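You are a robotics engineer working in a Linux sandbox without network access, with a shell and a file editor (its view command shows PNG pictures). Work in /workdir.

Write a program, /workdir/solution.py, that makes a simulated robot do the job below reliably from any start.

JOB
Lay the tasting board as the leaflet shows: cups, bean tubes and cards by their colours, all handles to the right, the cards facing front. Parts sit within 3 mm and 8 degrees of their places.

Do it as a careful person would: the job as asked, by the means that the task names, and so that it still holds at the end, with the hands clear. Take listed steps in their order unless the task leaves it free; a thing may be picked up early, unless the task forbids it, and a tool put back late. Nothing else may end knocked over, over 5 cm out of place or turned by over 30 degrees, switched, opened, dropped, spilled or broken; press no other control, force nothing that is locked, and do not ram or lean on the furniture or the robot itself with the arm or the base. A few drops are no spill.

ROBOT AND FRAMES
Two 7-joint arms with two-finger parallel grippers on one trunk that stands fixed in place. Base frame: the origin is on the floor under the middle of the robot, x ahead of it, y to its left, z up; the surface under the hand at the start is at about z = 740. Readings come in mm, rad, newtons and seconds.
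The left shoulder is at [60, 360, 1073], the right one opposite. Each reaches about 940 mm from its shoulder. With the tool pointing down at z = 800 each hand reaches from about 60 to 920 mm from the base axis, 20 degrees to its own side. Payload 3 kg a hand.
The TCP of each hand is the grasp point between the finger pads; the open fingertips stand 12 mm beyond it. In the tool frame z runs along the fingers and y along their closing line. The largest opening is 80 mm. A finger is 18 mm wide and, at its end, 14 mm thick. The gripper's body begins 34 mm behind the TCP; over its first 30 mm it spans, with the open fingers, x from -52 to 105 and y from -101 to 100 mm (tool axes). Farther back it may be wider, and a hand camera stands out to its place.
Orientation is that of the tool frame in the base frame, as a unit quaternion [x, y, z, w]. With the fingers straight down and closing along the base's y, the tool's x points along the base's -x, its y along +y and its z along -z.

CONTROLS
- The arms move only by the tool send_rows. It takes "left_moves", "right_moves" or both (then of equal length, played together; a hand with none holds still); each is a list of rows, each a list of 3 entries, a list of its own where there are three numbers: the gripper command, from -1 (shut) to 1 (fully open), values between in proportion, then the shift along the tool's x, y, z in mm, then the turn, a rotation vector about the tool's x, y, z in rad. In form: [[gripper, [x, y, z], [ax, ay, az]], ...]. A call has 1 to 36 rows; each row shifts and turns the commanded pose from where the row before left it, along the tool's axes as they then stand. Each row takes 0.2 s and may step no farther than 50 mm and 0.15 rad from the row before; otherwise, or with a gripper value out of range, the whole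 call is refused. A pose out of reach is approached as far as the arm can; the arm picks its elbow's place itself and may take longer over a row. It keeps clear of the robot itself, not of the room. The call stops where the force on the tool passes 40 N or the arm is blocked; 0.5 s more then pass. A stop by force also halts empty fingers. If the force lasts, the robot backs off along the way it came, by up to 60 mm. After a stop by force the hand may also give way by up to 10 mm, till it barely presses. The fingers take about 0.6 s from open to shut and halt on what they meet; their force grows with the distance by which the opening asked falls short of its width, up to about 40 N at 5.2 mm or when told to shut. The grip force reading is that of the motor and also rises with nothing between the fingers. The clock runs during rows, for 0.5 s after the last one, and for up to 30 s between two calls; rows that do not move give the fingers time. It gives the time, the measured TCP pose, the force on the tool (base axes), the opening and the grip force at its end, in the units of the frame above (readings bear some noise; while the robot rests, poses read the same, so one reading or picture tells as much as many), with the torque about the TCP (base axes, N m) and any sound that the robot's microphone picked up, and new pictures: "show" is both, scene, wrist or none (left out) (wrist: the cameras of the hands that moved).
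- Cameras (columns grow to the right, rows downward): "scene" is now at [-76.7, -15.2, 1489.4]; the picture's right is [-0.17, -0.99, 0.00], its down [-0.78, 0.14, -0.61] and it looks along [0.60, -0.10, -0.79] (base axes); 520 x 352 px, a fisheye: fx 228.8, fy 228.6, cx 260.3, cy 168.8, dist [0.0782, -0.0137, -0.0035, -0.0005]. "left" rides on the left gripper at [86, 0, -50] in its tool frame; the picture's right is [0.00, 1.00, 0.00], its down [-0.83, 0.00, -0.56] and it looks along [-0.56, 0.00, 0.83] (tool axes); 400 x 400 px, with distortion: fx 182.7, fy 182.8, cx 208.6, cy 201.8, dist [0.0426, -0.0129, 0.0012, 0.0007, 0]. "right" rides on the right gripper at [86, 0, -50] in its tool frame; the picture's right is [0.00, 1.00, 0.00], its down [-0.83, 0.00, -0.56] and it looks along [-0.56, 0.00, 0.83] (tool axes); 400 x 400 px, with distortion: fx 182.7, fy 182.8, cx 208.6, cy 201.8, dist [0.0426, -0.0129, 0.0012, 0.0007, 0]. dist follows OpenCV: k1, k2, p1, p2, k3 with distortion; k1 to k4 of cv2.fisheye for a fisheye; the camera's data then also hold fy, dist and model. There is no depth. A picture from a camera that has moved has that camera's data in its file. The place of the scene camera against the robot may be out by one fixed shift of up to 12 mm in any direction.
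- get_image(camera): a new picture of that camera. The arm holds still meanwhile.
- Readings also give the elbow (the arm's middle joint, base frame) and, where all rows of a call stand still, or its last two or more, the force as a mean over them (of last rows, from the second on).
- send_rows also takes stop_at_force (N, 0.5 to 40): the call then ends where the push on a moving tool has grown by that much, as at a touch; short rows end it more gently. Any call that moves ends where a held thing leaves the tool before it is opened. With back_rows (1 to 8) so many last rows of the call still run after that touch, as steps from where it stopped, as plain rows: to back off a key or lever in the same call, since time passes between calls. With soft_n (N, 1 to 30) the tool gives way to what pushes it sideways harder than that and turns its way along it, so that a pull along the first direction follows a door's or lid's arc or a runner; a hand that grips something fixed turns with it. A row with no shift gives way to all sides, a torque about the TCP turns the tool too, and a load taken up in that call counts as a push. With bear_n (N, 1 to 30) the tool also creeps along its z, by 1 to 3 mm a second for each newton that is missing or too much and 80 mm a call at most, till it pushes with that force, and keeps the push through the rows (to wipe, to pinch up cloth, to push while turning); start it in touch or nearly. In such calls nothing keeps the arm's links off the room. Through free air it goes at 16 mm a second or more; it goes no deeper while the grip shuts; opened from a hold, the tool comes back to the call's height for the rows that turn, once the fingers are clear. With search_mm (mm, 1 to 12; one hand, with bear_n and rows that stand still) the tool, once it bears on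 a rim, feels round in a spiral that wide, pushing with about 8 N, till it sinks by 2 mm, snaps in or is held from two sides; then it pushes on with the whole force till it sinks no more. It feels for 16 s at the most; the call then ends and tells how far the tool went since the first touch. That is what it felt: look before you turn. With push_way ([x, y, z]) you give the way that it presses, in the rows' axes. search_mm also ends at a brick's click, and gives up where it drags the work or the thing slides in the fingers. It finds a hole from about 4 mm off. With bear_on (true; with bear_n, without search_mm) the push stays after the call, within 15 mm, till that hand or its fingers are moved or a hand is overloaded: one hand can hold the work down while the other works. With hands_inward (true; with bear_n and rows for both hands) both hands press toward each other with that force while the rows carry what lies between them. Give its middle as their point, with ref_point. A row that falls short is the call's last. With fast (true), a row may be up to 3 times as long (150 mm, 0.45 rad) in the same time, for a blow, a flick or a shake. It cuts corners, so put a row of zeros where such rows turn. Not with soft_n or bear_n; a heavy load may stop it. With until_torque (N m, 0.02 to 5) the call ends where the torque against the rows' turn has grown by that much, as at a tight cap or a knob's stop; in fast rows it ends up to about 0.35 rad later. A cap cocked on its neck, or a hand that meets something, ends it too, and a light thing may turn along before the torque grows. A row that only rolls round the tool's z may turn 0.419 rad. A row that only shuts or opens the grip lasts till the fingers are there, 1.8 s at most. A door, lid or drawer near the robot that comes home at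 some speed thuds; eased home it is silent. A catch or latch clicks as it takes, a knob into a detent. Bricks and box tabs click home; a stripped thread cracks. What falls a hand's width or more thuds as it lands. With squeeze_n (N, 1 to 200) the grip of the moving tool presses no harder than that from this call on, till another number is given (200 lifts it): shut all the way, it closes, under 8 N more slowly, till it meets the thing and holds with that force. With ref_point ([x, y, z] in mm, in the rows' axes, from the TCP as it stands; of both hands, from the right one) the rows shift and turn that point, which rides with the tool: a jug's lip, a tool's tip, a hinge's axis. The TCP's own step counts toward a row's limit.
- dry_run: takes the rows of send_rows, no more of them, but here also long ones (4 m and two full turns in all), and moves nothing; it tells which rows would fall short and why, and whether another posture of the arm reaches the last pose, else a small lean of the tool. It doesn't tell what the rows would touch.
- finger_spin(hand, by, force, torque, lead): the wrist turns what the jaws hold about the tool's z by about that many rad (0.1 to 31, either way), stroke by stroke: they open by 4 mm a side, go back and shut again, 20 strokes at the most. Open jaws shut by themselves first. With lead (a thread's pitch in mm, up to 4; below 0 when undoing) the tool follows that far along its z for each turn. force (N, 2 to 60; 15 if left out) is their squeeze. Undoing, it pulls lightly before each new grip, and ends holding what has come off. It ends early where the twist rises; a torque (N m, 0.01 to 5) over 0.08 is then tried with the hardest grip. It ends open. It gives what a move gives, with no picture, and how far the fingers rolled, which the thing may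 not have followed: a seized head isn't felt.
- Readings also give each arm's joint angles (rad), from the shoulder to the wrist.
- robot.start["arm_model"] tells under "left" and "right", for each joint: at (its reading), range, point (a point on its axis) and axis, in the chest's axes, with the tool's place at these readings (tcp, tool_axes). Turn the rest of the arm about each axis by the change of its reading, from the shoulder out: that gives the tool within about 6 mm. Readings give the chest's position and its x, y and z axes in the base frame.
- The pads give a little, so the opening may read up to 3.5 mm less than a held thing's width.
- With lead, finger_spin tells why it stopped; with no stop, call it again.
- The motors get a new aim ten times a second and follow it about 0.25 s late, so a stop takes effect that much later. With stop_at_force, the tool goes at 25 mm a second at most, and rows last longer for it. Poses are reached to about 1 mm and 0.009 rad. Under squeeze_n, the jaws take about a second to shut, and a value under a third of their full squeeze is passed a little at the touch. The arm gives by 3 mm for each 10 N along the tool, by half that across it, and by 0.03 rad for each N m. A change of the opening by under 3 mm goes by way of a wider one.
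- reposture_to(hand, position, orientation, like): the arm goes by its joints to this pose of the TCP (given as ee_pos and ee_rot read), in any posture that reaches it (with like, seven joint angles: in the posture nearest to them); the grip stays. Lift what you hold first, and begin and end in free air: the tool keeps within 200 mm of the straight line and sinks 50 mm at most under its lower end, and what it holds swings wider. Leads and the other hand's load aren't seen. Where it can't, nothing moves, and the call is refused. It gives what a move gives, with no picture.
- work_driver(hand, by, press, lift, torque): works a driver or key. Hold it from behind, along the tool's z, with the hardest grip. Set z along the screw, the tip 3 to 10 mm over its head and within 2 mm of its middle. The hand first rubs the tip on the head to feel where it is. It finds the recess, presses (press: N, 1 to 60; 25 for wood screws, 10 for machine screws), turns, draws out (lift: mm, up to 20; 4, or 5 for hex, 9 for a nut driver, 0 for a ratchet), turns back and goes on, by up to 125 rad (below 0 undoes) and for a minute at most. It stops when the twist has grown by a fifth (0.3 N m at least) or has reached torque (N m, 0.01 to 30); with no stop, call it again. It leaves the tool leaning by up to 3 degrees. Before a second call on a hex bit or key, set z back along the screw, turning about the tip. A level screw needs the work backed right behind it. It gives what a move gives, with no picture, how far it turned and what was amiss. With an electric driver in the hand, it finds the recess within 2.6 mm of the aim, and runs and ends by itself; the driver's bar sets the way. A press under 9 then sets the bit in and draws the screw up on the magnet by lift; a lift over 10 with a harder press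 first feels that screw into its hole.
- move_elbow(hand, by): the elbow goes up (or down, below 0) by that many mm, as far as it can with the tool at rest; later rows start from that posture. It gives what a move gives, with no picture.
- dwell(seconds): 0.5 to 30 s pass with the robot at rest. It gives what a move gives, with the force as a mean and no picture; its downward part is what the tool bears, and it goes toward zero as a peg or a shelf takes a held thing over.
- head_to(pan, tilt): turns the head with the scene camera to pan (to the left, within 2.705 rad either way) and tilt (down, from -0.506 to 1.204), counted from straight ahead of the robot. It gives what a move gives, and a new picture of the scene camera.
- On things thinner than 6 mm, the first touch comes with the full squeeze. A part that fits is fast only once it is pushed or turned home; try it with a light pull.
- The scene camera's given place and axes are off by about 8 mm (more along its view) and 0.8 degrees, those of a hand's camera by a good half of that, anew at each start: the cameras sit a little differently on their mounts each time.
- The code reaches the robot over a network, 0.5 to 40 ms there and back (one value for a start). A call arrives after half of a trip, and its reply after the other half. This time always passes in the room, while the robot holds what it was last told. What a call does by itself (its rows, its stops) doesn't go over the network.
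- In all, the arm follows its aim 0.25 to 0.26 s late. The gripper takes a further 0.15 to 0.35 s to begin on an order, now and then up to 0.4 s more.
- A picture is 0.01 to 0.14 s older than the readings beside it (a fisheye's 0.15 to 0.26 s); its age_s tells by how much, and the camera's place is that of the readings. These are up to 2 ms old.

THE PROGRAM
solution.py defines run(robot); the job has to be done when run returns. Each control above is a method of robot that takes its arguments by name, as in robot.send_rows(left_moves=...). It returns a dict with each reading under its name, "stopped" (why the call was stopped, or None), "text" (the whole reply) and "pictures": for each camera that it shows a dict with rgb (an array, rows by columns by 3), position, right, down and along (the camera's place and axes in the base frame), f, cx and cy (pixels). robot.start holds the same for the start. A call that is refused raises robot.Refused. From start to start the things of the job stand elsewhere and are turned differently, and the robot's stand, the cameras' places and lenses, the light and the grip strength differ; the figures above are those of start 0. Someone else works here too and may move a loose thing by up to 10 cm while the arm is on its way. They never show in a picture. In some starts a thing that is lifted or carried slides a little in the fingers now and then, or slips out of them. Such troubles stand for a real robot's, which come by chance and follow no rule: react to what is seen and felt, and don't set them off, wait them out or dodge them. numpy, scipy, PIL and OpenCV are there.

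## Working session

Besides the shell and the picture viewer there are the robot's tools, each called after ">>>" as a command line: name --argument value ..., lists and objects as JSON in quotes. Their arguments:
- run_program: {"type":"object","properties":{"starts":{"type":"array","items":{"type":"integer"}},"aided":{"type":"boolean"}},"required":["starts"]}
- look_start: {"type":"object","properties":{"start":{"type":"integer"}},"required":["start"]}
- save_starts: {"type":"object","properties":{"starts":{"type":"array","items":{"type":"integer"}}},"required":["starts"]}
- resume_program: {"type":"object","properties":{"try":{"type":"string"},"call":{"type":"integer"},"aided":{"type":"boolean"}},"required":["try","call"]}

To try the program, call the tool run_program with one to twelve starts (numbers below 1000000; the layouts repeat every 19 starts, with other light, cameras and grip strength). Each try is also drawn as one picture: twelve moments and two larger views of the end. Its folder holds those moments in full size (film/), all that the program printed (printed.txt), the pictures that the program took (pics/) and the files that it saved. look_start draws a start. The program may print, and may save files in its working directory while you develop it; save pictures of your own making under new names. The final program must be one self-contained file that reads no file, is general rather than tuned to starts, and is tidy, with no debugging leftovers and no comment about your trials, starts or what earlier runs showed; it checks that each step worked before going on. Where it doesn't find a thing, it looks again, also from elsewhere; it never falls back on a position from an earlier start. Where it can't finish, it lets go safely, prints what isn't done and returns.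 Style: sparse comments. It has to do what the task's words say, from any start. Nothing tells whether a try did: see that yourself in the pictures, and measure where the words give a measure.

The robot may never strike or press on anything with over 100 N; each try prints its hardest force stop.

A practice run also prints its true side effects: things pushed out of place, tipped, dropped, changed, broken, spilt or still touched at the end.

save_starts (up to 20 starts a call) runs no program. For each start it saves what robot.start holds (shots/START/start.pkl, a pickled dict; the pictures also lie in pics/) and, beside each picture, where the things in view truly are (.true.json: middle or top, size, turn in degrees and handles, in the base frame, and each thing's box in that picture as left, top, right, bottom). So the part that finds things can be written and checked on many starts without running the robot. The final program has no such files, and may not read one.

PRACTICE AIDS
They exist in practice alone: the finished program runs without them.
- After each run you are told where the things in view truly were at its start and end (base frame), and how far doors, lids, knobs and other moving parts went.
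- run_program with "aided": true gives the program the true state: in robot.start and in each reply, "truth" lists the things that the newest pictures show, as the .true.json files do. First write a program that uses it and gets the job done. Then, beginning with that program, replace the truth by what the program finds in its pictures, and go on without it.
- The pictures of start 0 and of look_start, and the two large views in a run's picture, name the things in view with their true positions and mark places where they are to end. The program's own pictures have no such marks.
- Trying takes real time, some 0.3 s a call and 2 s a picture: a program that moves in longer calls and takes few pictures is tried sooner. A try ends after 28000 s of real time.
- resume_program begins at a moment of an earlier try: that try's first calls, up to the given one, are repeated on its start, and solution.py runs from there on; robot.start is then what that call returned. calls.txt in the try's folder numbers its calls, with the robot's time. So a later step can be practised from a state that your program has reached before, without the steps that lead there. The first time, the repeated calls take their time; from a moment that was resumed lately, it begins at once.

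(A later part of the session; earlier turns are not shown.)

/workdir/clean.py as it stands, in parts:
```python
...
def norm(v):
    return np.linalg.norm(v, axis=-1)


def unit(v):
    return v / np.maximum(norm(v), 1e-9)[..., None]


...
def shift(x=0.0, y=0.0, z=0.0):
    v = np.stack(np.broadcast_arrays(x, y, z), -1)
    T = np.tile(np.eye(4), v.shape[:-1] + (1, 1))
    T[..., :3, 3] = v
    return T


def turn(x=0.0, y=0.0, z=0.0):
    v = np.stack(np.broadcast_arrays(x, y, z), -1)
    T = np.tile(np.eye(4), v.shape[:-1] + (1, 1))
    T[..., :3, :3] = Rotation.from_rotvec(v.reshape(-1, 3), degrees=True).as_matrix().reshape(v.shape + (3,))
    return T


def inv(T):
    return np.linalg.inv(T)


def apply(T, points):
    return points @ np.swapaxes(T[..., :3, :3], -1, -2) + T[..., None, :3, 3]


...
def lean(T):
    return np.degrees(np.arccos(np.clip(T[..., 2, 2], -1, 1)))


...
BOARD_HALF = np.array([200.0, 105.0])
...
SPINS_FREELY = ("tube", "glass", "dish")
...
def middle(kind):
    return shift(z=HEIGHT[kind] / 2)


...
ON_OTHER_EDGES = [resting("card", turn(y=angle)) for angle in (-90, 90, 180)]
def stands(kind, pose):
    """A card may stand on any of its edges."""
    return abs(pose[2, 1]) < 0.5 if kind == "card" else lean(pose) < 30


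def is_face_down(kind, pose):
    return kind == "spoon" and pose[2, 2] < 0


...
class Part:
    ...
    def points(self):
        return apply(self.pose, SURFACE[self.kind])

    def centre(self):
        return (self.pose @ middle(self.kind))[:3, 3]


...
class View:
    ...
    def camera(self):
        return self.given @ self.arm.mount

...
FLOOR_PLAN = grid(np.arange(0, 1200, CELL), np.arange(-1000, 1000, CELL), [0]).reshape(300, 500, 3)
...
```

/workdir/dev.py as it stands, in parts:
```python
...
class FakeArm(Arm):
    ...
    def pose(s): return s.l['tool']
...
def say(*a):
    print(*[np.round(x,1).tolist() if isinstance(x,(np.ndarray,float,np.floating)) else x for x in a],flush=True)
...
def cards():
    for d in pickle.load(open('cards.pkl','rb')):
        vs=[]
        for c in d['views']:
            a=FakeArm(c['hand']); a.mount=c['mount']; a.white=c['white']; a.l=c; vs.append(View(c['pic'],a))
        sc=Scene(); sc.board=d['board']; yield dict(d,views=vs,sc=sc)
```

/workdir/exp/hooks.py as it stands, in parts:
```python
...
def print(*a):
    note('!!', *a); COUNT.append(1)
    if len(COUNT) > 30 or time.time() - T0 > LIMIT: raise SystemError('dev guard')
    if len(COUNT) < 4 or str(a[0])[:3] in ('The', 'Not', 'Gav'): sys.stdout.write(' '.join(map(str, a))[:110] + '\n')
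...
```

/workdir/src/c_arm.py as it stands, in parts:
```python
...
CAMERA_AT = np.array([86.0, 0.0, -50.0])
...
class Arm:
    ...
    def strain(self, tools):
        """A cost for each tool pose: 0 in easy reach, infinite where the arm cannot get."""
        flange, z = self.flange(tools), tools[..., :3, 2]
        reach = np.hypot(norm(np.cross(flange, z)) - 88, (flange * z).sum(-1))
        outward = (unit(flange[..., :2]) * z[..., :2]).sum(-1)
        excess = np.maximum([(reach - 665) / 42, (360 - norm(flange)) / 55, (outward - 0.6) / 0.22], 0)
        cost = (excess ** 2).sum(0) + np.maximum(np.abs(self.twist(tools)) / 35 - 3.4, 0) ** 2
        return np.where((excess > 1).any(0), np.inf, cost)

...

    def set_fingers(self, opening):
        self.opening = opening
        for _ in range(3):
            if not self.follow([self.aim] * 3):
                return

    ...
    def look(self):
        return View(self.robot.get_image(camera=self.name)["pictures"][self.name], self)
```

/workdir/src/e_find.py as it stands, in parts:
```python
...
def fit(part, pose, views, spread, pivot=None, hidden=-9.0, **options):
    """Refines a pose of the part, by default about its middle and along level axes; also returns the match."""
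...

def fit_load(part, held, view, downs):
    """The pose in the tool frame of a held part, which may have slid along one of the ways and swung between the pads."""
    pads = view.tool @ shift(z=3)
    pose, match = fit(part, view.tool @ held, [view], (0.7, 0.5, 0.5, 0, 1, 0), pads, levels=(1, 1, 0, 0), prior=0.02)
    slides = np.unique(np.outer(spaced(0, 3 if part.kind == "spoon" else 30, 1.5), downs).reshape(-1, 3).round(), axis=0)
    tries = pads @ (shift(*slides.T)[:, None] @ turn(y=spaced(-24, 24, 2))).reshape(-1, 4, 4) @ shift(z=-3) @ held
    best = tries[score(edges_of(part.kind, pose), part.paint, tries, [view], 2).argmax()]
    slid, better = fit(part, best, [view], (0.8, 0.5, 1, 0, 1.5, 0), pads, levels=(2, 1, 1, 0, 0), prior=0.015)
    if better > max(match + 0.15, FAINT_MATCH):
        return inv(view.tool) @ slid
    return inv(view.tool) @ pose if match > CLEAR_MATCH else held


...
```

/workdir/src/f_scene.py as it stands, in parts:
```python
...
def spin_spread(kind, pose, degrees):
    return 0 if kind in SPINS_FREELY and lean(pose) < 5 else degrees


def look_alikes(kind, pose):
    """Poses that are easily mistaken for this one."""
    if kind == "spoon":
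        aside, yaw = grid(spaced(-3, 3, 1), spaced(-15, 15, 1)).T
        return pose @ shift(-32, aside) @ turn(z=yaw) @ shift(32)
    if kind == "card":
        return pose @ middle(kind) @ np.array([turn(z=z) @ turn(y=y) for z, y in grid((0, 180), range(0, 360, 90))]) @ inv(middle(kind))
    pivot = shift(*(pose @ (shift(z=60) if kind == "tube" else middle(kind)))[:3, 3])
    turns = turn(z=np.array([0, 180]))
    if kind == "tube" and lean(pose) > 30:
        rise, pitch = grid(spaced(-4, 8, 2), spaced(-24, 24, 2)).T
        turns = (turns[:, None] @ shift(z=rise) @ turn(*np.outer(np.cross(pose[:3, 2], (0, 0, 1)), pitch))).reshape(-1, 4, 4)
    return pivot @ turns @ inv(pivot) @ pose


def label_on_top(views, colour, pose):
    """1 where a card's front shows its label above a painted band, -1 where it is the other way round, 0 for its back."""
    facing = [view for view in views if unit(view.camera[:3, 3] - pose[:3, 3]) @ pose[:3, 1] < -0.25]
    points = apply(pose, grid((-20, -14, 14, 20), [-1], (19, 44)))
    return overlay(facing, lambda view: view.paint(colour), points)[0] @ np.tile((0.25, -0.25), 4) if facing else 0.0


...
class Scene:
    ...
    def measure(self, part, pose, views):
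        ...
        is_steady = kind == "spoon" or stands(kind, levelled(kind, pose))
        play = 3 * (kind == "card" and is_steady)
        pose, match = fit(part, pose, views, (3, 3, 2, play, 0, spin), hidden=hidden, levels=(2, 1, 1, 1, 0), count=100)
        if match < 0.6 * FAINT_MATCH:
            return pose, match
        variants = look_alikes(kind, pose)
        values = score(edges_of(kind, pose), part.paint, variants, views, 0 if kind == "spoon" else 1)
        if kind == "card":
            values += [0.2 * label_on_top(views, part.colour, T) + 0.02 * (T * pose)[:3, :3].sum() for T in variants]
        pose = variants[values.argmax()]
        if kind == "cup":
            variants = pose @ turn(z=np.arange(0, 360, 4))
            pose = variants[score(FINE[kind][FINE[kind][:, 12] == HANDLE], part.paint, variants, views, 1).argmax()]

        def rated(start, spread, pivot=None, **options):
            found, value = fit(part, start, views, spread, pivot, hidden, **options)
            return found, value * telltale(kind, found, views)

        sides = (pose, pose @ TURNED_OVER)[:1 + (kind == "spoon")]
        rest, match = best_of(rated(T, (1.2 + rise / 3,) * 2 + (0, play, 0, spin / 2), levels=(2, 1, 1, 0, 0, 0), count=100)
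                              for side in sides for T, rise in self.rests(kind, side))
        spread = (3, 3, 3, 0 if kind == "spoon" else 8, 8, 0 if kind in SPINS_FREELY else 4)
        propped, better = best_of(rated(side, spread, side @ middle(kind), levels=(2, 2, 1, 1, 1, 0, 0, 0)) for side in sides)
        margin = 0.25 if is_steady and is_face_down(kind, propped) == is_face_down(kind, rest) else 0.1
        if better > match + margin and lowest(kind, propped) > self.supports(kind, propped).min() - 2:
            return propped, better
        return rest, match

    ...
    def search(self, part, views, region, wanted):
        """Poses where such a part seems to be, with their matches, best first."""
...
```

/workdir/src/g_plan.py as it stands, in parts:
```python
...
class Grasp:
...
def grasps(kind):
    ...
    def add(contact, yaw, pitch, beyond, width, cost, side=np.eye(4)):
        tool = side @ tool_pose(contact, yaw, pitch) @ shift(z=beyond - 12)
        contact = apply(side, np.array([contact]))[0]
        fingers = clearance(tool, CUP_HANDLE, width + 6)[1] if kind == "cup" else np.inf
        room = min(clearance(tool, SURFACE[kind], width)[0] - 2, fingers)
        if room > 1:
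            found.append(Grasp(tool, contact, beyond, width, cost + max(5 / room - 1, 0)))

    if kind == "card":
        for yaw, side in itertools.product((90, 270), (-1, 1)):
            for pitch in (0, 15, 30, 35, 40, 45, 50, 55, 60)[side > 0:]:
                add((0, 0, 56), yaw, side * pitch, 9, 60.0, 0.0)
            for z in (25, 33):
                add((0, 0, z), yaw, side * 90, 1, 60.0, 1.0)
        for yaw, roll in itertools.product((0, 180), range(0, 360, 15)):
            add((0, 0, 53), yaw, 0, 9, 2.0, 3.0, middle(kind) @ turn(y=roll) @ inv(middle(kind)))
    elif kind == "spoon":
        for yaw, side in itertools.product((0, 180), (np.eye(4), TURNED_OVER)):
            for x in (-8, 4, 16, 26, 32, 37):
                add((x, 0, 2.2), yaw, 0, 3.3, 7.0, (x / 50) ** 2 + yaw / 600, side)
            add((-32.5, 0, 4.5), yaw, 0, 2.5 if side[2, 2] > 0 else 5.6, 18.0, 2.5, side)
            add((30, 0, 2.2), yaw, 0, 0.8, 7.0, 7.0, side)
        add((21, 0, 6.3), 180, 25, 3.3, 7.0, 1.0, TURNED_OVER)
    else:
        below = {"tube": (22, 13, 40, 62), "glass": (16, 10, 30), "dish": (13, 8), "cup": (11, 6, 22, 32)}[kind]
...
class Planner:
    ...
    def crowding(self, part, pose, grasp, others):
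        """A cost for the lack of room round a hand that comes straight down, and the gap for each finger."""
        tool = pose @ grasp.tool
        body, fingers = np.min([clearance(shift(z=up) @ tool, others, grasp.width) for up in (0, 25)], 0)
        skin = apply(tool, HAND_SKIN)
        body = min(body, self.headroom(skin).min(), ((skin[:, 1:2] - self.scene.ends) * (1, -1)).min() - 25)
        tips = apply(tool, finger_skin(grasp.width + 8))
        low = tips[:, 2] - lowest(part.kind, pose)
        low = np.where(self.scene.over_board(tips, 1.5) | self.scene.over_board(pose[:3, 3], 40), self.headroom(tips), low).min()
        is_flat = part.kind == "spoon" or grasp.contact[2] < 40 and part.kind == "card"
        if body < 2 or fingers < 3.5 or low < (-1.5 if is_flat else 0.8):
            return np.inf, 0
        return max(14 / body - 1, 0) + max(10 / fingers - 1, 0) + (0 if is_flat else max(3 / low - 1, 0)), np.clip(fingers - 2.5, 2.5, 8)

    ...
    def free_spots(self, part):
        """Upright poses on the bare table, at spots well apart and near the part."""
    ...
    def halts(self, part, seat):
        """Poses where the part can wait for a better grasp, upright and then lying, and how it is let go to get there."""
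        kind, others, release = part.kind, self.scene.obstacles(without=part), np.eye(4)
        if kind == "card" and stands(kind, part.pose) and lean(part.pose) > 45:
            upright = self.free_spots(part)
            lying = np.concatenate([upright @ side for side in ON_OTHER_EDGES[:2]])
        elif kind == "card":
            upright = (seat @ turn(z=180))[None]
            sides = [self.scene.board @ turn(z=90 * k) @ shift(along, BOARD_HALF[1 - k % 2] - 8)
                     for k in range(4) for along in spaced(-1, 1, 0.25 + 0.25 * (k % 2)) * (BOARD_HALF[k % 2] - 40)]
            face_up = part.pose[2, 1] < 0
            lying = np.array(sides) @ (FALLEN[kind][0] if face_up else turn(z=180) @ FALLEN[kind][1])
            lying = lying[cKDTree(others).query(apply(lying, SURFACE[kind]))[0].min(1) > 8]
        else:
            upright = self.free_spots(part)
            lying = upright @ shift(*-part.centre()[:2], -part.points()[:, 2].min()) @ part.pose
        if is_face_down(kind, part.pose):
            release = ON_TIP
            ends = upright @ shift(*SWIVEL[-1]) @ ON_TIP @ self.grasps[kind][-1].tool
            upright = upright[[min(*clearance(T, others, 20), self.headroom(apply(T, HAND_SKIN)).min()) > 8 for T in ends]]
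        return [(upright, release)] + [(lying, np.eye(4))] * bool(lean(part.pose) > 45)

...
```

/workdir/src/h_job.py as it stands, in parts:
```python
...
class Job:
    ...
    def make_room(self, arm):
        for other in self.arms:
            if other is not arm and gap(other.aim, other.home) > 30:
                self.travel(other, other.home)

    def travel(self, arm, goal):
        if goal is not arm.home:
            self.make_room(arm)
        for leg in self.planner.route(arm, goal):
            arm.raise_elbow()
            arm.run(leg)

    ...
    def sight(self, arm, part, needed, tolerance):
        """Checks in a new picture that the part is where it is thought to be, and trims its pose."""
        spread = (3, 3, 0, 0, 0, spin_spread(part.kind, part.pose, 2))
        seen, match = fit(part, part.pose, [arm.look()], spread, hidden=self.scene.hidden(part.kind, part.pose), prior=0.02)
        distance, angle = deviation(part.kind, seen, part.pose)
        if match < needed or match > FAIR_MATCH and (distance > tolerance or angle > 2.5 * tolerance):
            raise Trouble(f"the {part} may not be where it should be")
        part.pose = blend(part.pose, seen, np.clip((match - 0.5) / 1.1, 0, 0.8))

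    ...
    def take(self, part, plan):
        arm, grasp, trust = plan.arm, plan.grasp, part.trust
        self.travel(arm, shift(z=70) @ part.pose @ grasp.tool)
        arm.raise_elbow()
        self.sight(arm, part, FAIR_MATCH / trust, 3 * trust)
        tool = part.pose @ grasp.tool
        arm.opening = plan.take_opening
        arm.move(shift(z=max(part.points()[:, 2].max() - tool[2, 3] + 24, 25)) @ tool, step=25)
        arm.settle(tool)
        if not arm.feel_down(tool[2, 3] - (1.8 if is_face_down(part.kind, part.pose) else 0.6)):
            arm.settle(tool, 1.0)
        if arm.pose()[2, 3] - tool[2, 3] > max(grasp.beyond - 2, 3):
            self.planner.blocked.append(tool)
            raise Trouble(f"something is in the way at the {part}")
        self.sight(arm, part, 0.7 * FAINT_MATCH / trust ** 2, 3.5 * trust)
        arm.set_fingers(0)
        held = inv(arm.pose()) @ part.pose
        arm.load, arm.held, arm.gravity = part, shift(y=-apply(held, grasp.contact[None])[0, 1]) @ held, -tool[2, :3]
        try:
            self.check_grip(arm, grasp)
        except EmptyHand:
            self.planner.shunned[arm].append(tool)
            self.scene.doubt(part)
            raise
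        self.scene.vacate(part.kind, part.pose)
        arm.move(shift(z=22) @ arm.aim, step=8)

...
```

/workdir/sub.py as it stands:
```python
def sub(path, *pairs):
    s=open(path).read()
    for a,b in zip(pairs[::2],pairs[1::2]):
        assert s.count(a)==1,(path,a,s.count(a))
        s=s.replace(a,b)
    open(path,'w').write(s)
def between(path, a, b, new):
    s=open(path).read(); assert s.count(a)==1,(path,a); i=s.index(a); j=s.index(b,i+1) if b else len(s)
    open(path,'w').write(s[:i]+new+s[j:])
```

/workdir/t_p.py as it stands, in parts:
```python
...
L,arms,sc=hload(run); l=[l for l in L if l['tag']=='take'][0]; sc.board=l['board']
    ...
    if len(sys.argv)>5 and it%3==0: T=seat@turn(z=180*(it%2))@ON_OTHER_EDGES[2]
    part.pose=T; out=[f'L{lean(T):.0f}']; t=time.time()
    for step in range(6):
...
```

```bash
cd /workdir; export OMP_NUM_THREADS=1; cat > e1.py <<'EOF'
from sub import *
between('src/g_plan.py','''        for yaw, side in itertools.product((90, 270), (-1, 1)):''','''    elif kind == "spoon":''',
'''        for roll, yaw, side in itertools.product(range(0, 360, 90), (90, 270), (-1, 1)):
            rolled, width = middle(kind) @ turn(y=roll) @ inv(middle(kind)), 62.0 if roll % 180 else 60.0
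            for pitch in (0, 15, 30, 35, 40, 45, 50, 55, 60)[side > 0:]:
                add((0, 0, 56), yaw, side * pitch, 9, width, bool(roll) + (side * pitch < -35), rolled)
            for z, pitch, beyond in ((37, 90, 1), (30, 90, 1), (34, 60, 4), (34, 75, 4)):
                add((0, 0, z), yaw, side * pitch, beyond, width, 1.0 + (roll == 0) / 2 + (pitch < 90), rolled)
        for yaw, pitch in itertools.product((0, 180), (-30, -15, 0, 15, 30)):
            add((0, 0, 52), yaw, pitch, 9, 2.0, 3.0)
''')
sub('src/g_plan.py',
'''is_flat = part.kind == "spoon" or grasp.contact[2] < 40 and part.kind == "card"''','''is_flat = part.kind == "spoon" or grasp.beyond < 2''',
'''        if kind == "card" and stands(kind, part.pose) and lean(part.pose) > 45:
            upright = self.free_spots(part)
            lying = np.concatenate([upright @ side for side in ON_OTHER_EDGES[:2]])
        elif kind == "card":
''','''        if kind == "card":
''',
'''            face_up = part.pose[2, 1] < 0
''','''            face_up = part.pose[2, 1] < 0.5
''',
'''.min(1) > 8]
        else:
            upright = self.free_spots(part)
            lying = upright @ shift(*-part.centre()[:2], -part.points()[:, 2].min()) @ part.pose
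''','''.min(1) > 8]
            return [(upright, release)] + [(lying, shift(y=-fall if face_up else fall)) for fall in (0, 7, 14) if lean(part.pose) > 45]
        upright = self.free_spots(part)
        lying = upright @ shift(*-part.centre()[:2], -part.points()[:, 2].min()) @ part.pose
''')
sub('src/f_scene.py',
'''0.2 * label_on_top(views, part.colour, T) +''','''0.4 * label_on_top(views, part.colour, T) ** 3 +''',
'''        spread = (3, 3, 3, 0 if kind == "spoon" else 8, 8, 0 if kind in SPINS_FREELY else 4)
''','''        tilt = 16 if kind == "card" and not is_steady else 8
        spread = (3, 3, 3, 0 if kind == "spoon" else tilt, tilt, 0 if kind in SPINS_FREELY else 4)
''',
'''margin = 0.25 if is_steady and''','''margin = 0.25 if (is_steady or kind == "card") and''')
sub('src/e_find.py',
'''def fit_load(part, held, view, downs):
    """The pose in the tool frame of a held part, which may have slid along one of the ways and swung between the pads."""
''','''def is_edge_on(part, pose, view):
    return part.kind == "card" and abs(unit(view.camera[:3, 3] - (pose @ middle("card"))[:3, 3]) @ pose[:3, 1]) < 0.2


def fit_load(part, held, view, downs):
    """The pose in the tool frame of a held part, which may have slid along one of the ways and swung between the pads."""
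    if is_edge_on(part, view.tool @ held, view):
        return held
''')
sub('src/h_job.py',
'''        spread = (3, 3, 0, 0, 0, spin_spread(part.kind, part.pose, 2))
        seen, match = fit(part, part.pose, [arm.look()], spread,''','''        view, spread = arm.look(), (3, 3, 0, 0, 0, spin_spread(part.kind, part.pose, 2))
        if is_edge_on(part, part.pose, view):
            return
        seen, match = fit(part, part.pose, [view], spread,''',
'''(1.8 if is_face_down(part.kind, part.pose) else 0.6)''','''(1.8 if is_face_down(part.kind, part.pose) or grasp.beyond == 1 else 0.6)''',
'''            self.make_room(arm)
        for leg in''','''            self.make_room(arm)
        if arm.load is None:
            arm.unwind_wrist()
        for leg in''')
sub('src/c_arm.py',
'''    def set_fingers(self, opening):''','''    def unwind_wrist(self):
        """A wrist that has rolled over on the way back from pointing outward soon runs into its stops."""
        roll, bend = self.reply[self.name + "_joint angles"][4:6]
        if abs(roll) > 1.9 and bend < -0.25:
            self.reply = self.robot.reposture_to(hand=self.name, position=self.home[:3, 3].tolist(),
                                                 orientation=Rotation.from_matrix(self.home[:3, :3]).as_quat().tolist(),
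                                                 like=self.robot.start[self.name + "_joint angles"])
            self.aim = self.pose()

    def set_fingers(self, opening):''',
'''        return np.where((excess > 1).any(0), np.inf, cost)''','''        return np.where((excess > 1).any(0), np.inf, cost + 5 * np.maximum(outward - 0.4, 0))''')
sub('t_p.py',"    part.pose=T; out=[f'L","""    if len(sys.argv)>5 and it%3==1:
        k=rng.choice([0,0,2,1,3]); T=sc.board@turn(z=90*k)@shift(rng.uniform(-.8,.8)*BOARD_HALF[k%2],BOARD_HALF[1-k%2]+16,-8)@turn(x=-29)@turn(z=90*rng.integers(4))@turn(x=rng.choice([-90,90]))@inv(middle('card'))
    part.pose=T; out=[f'L""")
EOF
python e1.py; ./mk.sh; cat > t_a.py <<'EOF'
from dev import *
g=grasps('card'); print(len(g))
for x in g:
    if x.beyond==9 and x.width==60 and x.contact[2]>50 and x.tool[0,1]>0:
        cam=apply(x.tool,CAMERA_AT[None])[0]; print(round(180-lean(x.tool)),round(abs(unit(cam-(0,0,31))[1]),2),round(x.cost,1),end=' | ')
print()
for d in cards():
    c,yaw,tilt=d['t']; sc=d['sc']; part=Part('card',d['word']); vs=d['views']
    if abs(c[2]-765)<1.1 or abs(c[2]-749)<1.1 or c[2]>770 and tilt<10: continue
    part.last_seen=np.zeros((1,3)); sc.open[:]=True; sc.bare[:]=True
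    f=sc.search(part,vs,norm(FLOOR_PLAN[...,:2]-c[:2])<60,1)
    say(d['run'],d['i'],d['word'],d['t'],[(int(m*100),((T@middle('card'))[:3,3]-c).round().tolist(),int(lean(T)),int(np.degrees(np.arccos(-T[2,1])))) for T,m in f[:1]])
EOF
python t_a.py & python t_p.py 036_start76 card 18 0 e > o1.txt; wait; cat o1.txt
```

```text
1916 solution.py
210
0 0.74 0 | 15 0.58 0 | 30 0.39 0 | 35 0.32 0 | 40 0.25 1 | 45 0.19 1 | 50 0.12 1 | 55 0.05 1 | 60 0.02 1 | 15 0.87 0 | 30 0.96 0 | 35 0.98 0 | 40 0.99 0 | 45 1.0 0 | 50 1.0 0 | 55 0.99 0 | 60 0.97 0 | 
037_start70 5 red ([430.0, -31.0, 759.0], 59.0, 108) [(80, [1.0, 1.0, -5.0], 107, 18)]
037_start70 47 blue ([401.0, 164.0, 756.0], 98.0, 119) [(95, [2.0, 1.0, -5.0], 111, 21)]
037_start72 128 blue ([529.0, -23.0, 781.0], -81.0, 180) [(85, [-0.0, 0.0, -1.0], 0, 89)]
037_start74 37 green ([661.0, -268.0, 747.0], -114.0, 94) [(149, [-0.0, -1.0, 2.0], 89, 180)]
037_start74 91 green ([695.0, 6.0, 781.0], -86.0, 180) [(143, [-0.0, -0.0, 0.0], 0, 89)]
037_start74 106 green ([696.0, 6.0, 781.0], 94.0, 180) [(118, [-0.0, 0.0, 0.0], 179, 90)]
037_start76 33 green ([716.0, -160.0, 756.0], -89.0, 119) [(42, [6.0, 0.0, -7.0], 89, 0)]
037_start76 103 blue ([675.0, -131.0, 781.0], -89.0, 180) [(134, [0.0, 1.0, -0.0], 0, 90)]
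037_start76 112 blue ([675.0, -130.0, 781.0], 90.0, 180) [(110, [0.0, -0.0, -0.0], 179, 89)]
037_start76 130 red ([671.0, 85.0, 781.0], -89.0, 180) [(92, [0.0, 0.0, -0.0], 0, 90)]
037_start76 139 red ([671.0, 85.0, 781.0], 91.0, 180) [(77, [1.0, 1.0, -0.0], 179, 90)]
037_start79 33 green ([711.0, 35.0, 756.0], -93.0, 118) [(44, [8.0, 0.0, -7.0], 89, 0)]
037_start84 62 green ([616.0, -214.0, 756.0], 180.0, 90) [(54, [-2.0, 0.0, -15.0], 89, 180)]
037_start84 97 blue ([575.0, -135.0, 781.0], -90.0, 180) [(97, [1.0, -1.0, 0.0], 1, 88)]
037_start84 106 blue ([576.0, -136.0, 781.0], 90.0, 180) [(102, [1.0, -0.0, 0.0], 178, 91)]
037_start85 110 green ([562.0, 22.0, 781.0], -90.0, 180) [(93, [2.0, -0.0, 0.0], 0, 89)]
037_start85 119 green ([563.0, 20.0, 781.0], 90.0, 180) [(98, [1.0, 1.0, 0.0], 178, 91)]
036_start69 51 green ([637.0, -170.0, 770.0], 3.0, 90) [(112, [-0.0, -0.0, 0.0], 89, 90)]
036_start69 65 green ([592.0, 40.0, 785.0], 21.0, 90) [(100, [-1.0, 0.0, 1.0], 90, 88)]
036_start69 165 green ([594.0, 45.0, 787.0], -66.0, 74) []
036_start84 297 blue ([576.0, -135.0, 781.0], -90.0, 180) [(106, [1.0, -1.0, 0.0], 0, 90)]
036_start84 358 blue ([575.0, -135.0, 781.0], 90.0, 177) [(85, [1.0, -0.0, 0.0], 175, 94)]
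036_start84 430 blue ([576.0, -137.0, 781.0], -90.0, 180) [(105, [1.0, 0.0, 0.0], 0, 90)]
036_start74 47 red ([647.0, -269.0, 747.0], -178.0, 79) [(151, [-0.0, 0.0, 1.0], 78, 11)]
036_start79 150 blue ([595.0, -34.0, 774.0], -122.0, 99) [(133, [0.0, 1.0, 2.0], 82, 165)]
036_start79 172 blue ([596.0, -35.0, 773.0], -126.0, 97) [(138, [1.0, 1.0, 3.0], 84, 166)]
036_start79 260 blue ([602.0, -40.0, 771.0], -130.0, 95) [(145, [1.0, 1.0, 2.0], 85, 171)]
036_start79 282 blue ([606.0, -43.0, 769.0], -131.0, 94) [(149, [1.0, 1.0, 2.0], 88, 175)]
036_start79 427 blue ([700.0, -45.0, 760.0], -124.0, 68) [(42, [3.0, 3.0, -11.0], 89, 179)]
2 [675, -131, 812] L180 r7:40>50 lean90@[659, -212] r8:30>60 1s
0 [578, 164, 756] L90 dig['glass'] l4:55>35 1s
1 [658, -20, 764] L0 r0:0>0 0s
2 [675, -131, 812] L180 dig[] NONE 0s
1 [711, 93, 756] L90 l4:14>15 lean90@[525, 67] l4:0>0 lean90@[526, -13] l4:55>35 0s
2 [494, -288, 748] L0 r2:15>15 0s
2 [675, -131, 812] L180 r7:40>50 lean90@[659, -212] r8:30>60 1s
2 [571, -268, 756] L90 r4:14>15 lean90@[528, -212] l5:55>35 0s
1 [672, -143, 794] L90 r5:45>45 lean90@[529, -213] r4:0>0 lean90@[659, -212] r8:30>60 1s
2 [675, -131, 812] L180 dig[] NONE 0s
2 [714, -85, 756] L90 r4:14>15 lean90@[527, -92] l4:55>35 0s
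2 [625, -201, 764] L0 r0:0>0 0s
1 [674, -23, 812] L180 l6:40>50 lean90@[526, -13] l4:55>35 1s
2 [470, 27, 756] L90 dig['glass'] NONE 1s
2 [697, -152, 794] L90 l6:50>40 lean90@[525, 27] r4:0>0 lean90@[526, -52] l4:55>35 1s
2 [675, -131, 812] L180 dig[] NONE 0s
2 [622, 165, 756] L90 dig['glass'] l4:55>35 1s
1 [707, -125, 748] L0 r0:0>0 0s
rss 394
```

```bash
cd /workdir && ls && wc -l src/*.py solution.py && cat mk.sh && cat t_a.py
```

```text
cards.pkl
clean.py
close.pkl
dev.py
e1.py
ev.py
exp
inst.pkl
inst_s.pkl
lm.py
mk.sh
mont.py
o1.txt
o2.txt
old
pics
plot.py
pre.py
prev
replay.py
runs
scene.pkl
shots
solution.py
sp.pkl
spoonfits.pkl
spoons.pkl
src
start0
stops.txt
sub.py
t_a.py
t_b.py
t_c.py
t_cs.py
t_el.py
t_f.py
t_f2.py
t_g.py
t_h.py
t_inst.py
t_inst2.py
t_l.py
t_l2.py
t_lg.py
t_m.py
t_mem.py
t_n.py
t_o.py
t_o2.py
t_p.py
t_p2.py
t_q.py
t_q2.py
t_r.py
t_r2.py
t_r3.py
t_s.py
t_s2.py
t_sp.py
t_u.py
t_u2.py
t_u3.py
t_u4.py
t_u5.py
t_v.py
t_v2.py
t_v3.py
t_v4.py
t_w.py
t_x.py
t_y.py
t_y2.py
t_z.py
tf.sh
tp_cup.txt
tp_dish.txt
tp_glass.txt
tp_tube.txt
trace.txt
v
   126 src/a_head.py
   121 src/b_things.py
   208 src/c_arm.py
   227 src/d_view.py
   236 src/e_find.py
   247 src/f_scene.py
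   305 src/g_plan.py
   446 src/h_job.py
  1916 solution.py
  3832 total
#!/bin/bash
# mk.sh [extra files]: builds solution.py (and clean.py for the offline tools)
cd /workdir && cat src/*.py > clean.py && cat src/*.py "$@" > solution.py && python -c "import solution" && wc -l solution.py
from dev import *
g=grasps('card'); print(len(g))
for x in g:
    if x.beyond==9 and x.width==60 and x.contact[2]>50 and x.tool[0,1]>0:
        cam=apply(x.tool,CAMERA_AT[None])[0]; print(round(180-lean(x.tool)),round(abs(unit(cam-(0,0,31))[1]),2),round(x.cost,1),end=' | ')
print()
for d in cards():
    c,yaw,tilt=d['t']; sc=d['sc']; part=Part('card',d['word']); vs=d['views']
    if abs(c[2]-765)<1.1 or abs(c[2]-749)<1.1 or c[2]>770 and tilt<10: continue
    part.last_seen=np.zeros((1,3)); sc.open[:]=True; sc.bare[:]=True
    f=sc.search(part,vs,norm(FLOOR_PLAN[...,:2]-c[:2])<60,1)
    say(d['run'],d['i'],d['word'],d['t'],[(int(m*100),((T@middle('card'))[:3,3]-c).round().tolist(),int(lean(T)),int(np.degrees(np.arccos(-T[2,1])))) for T,m in f[:1]])
```

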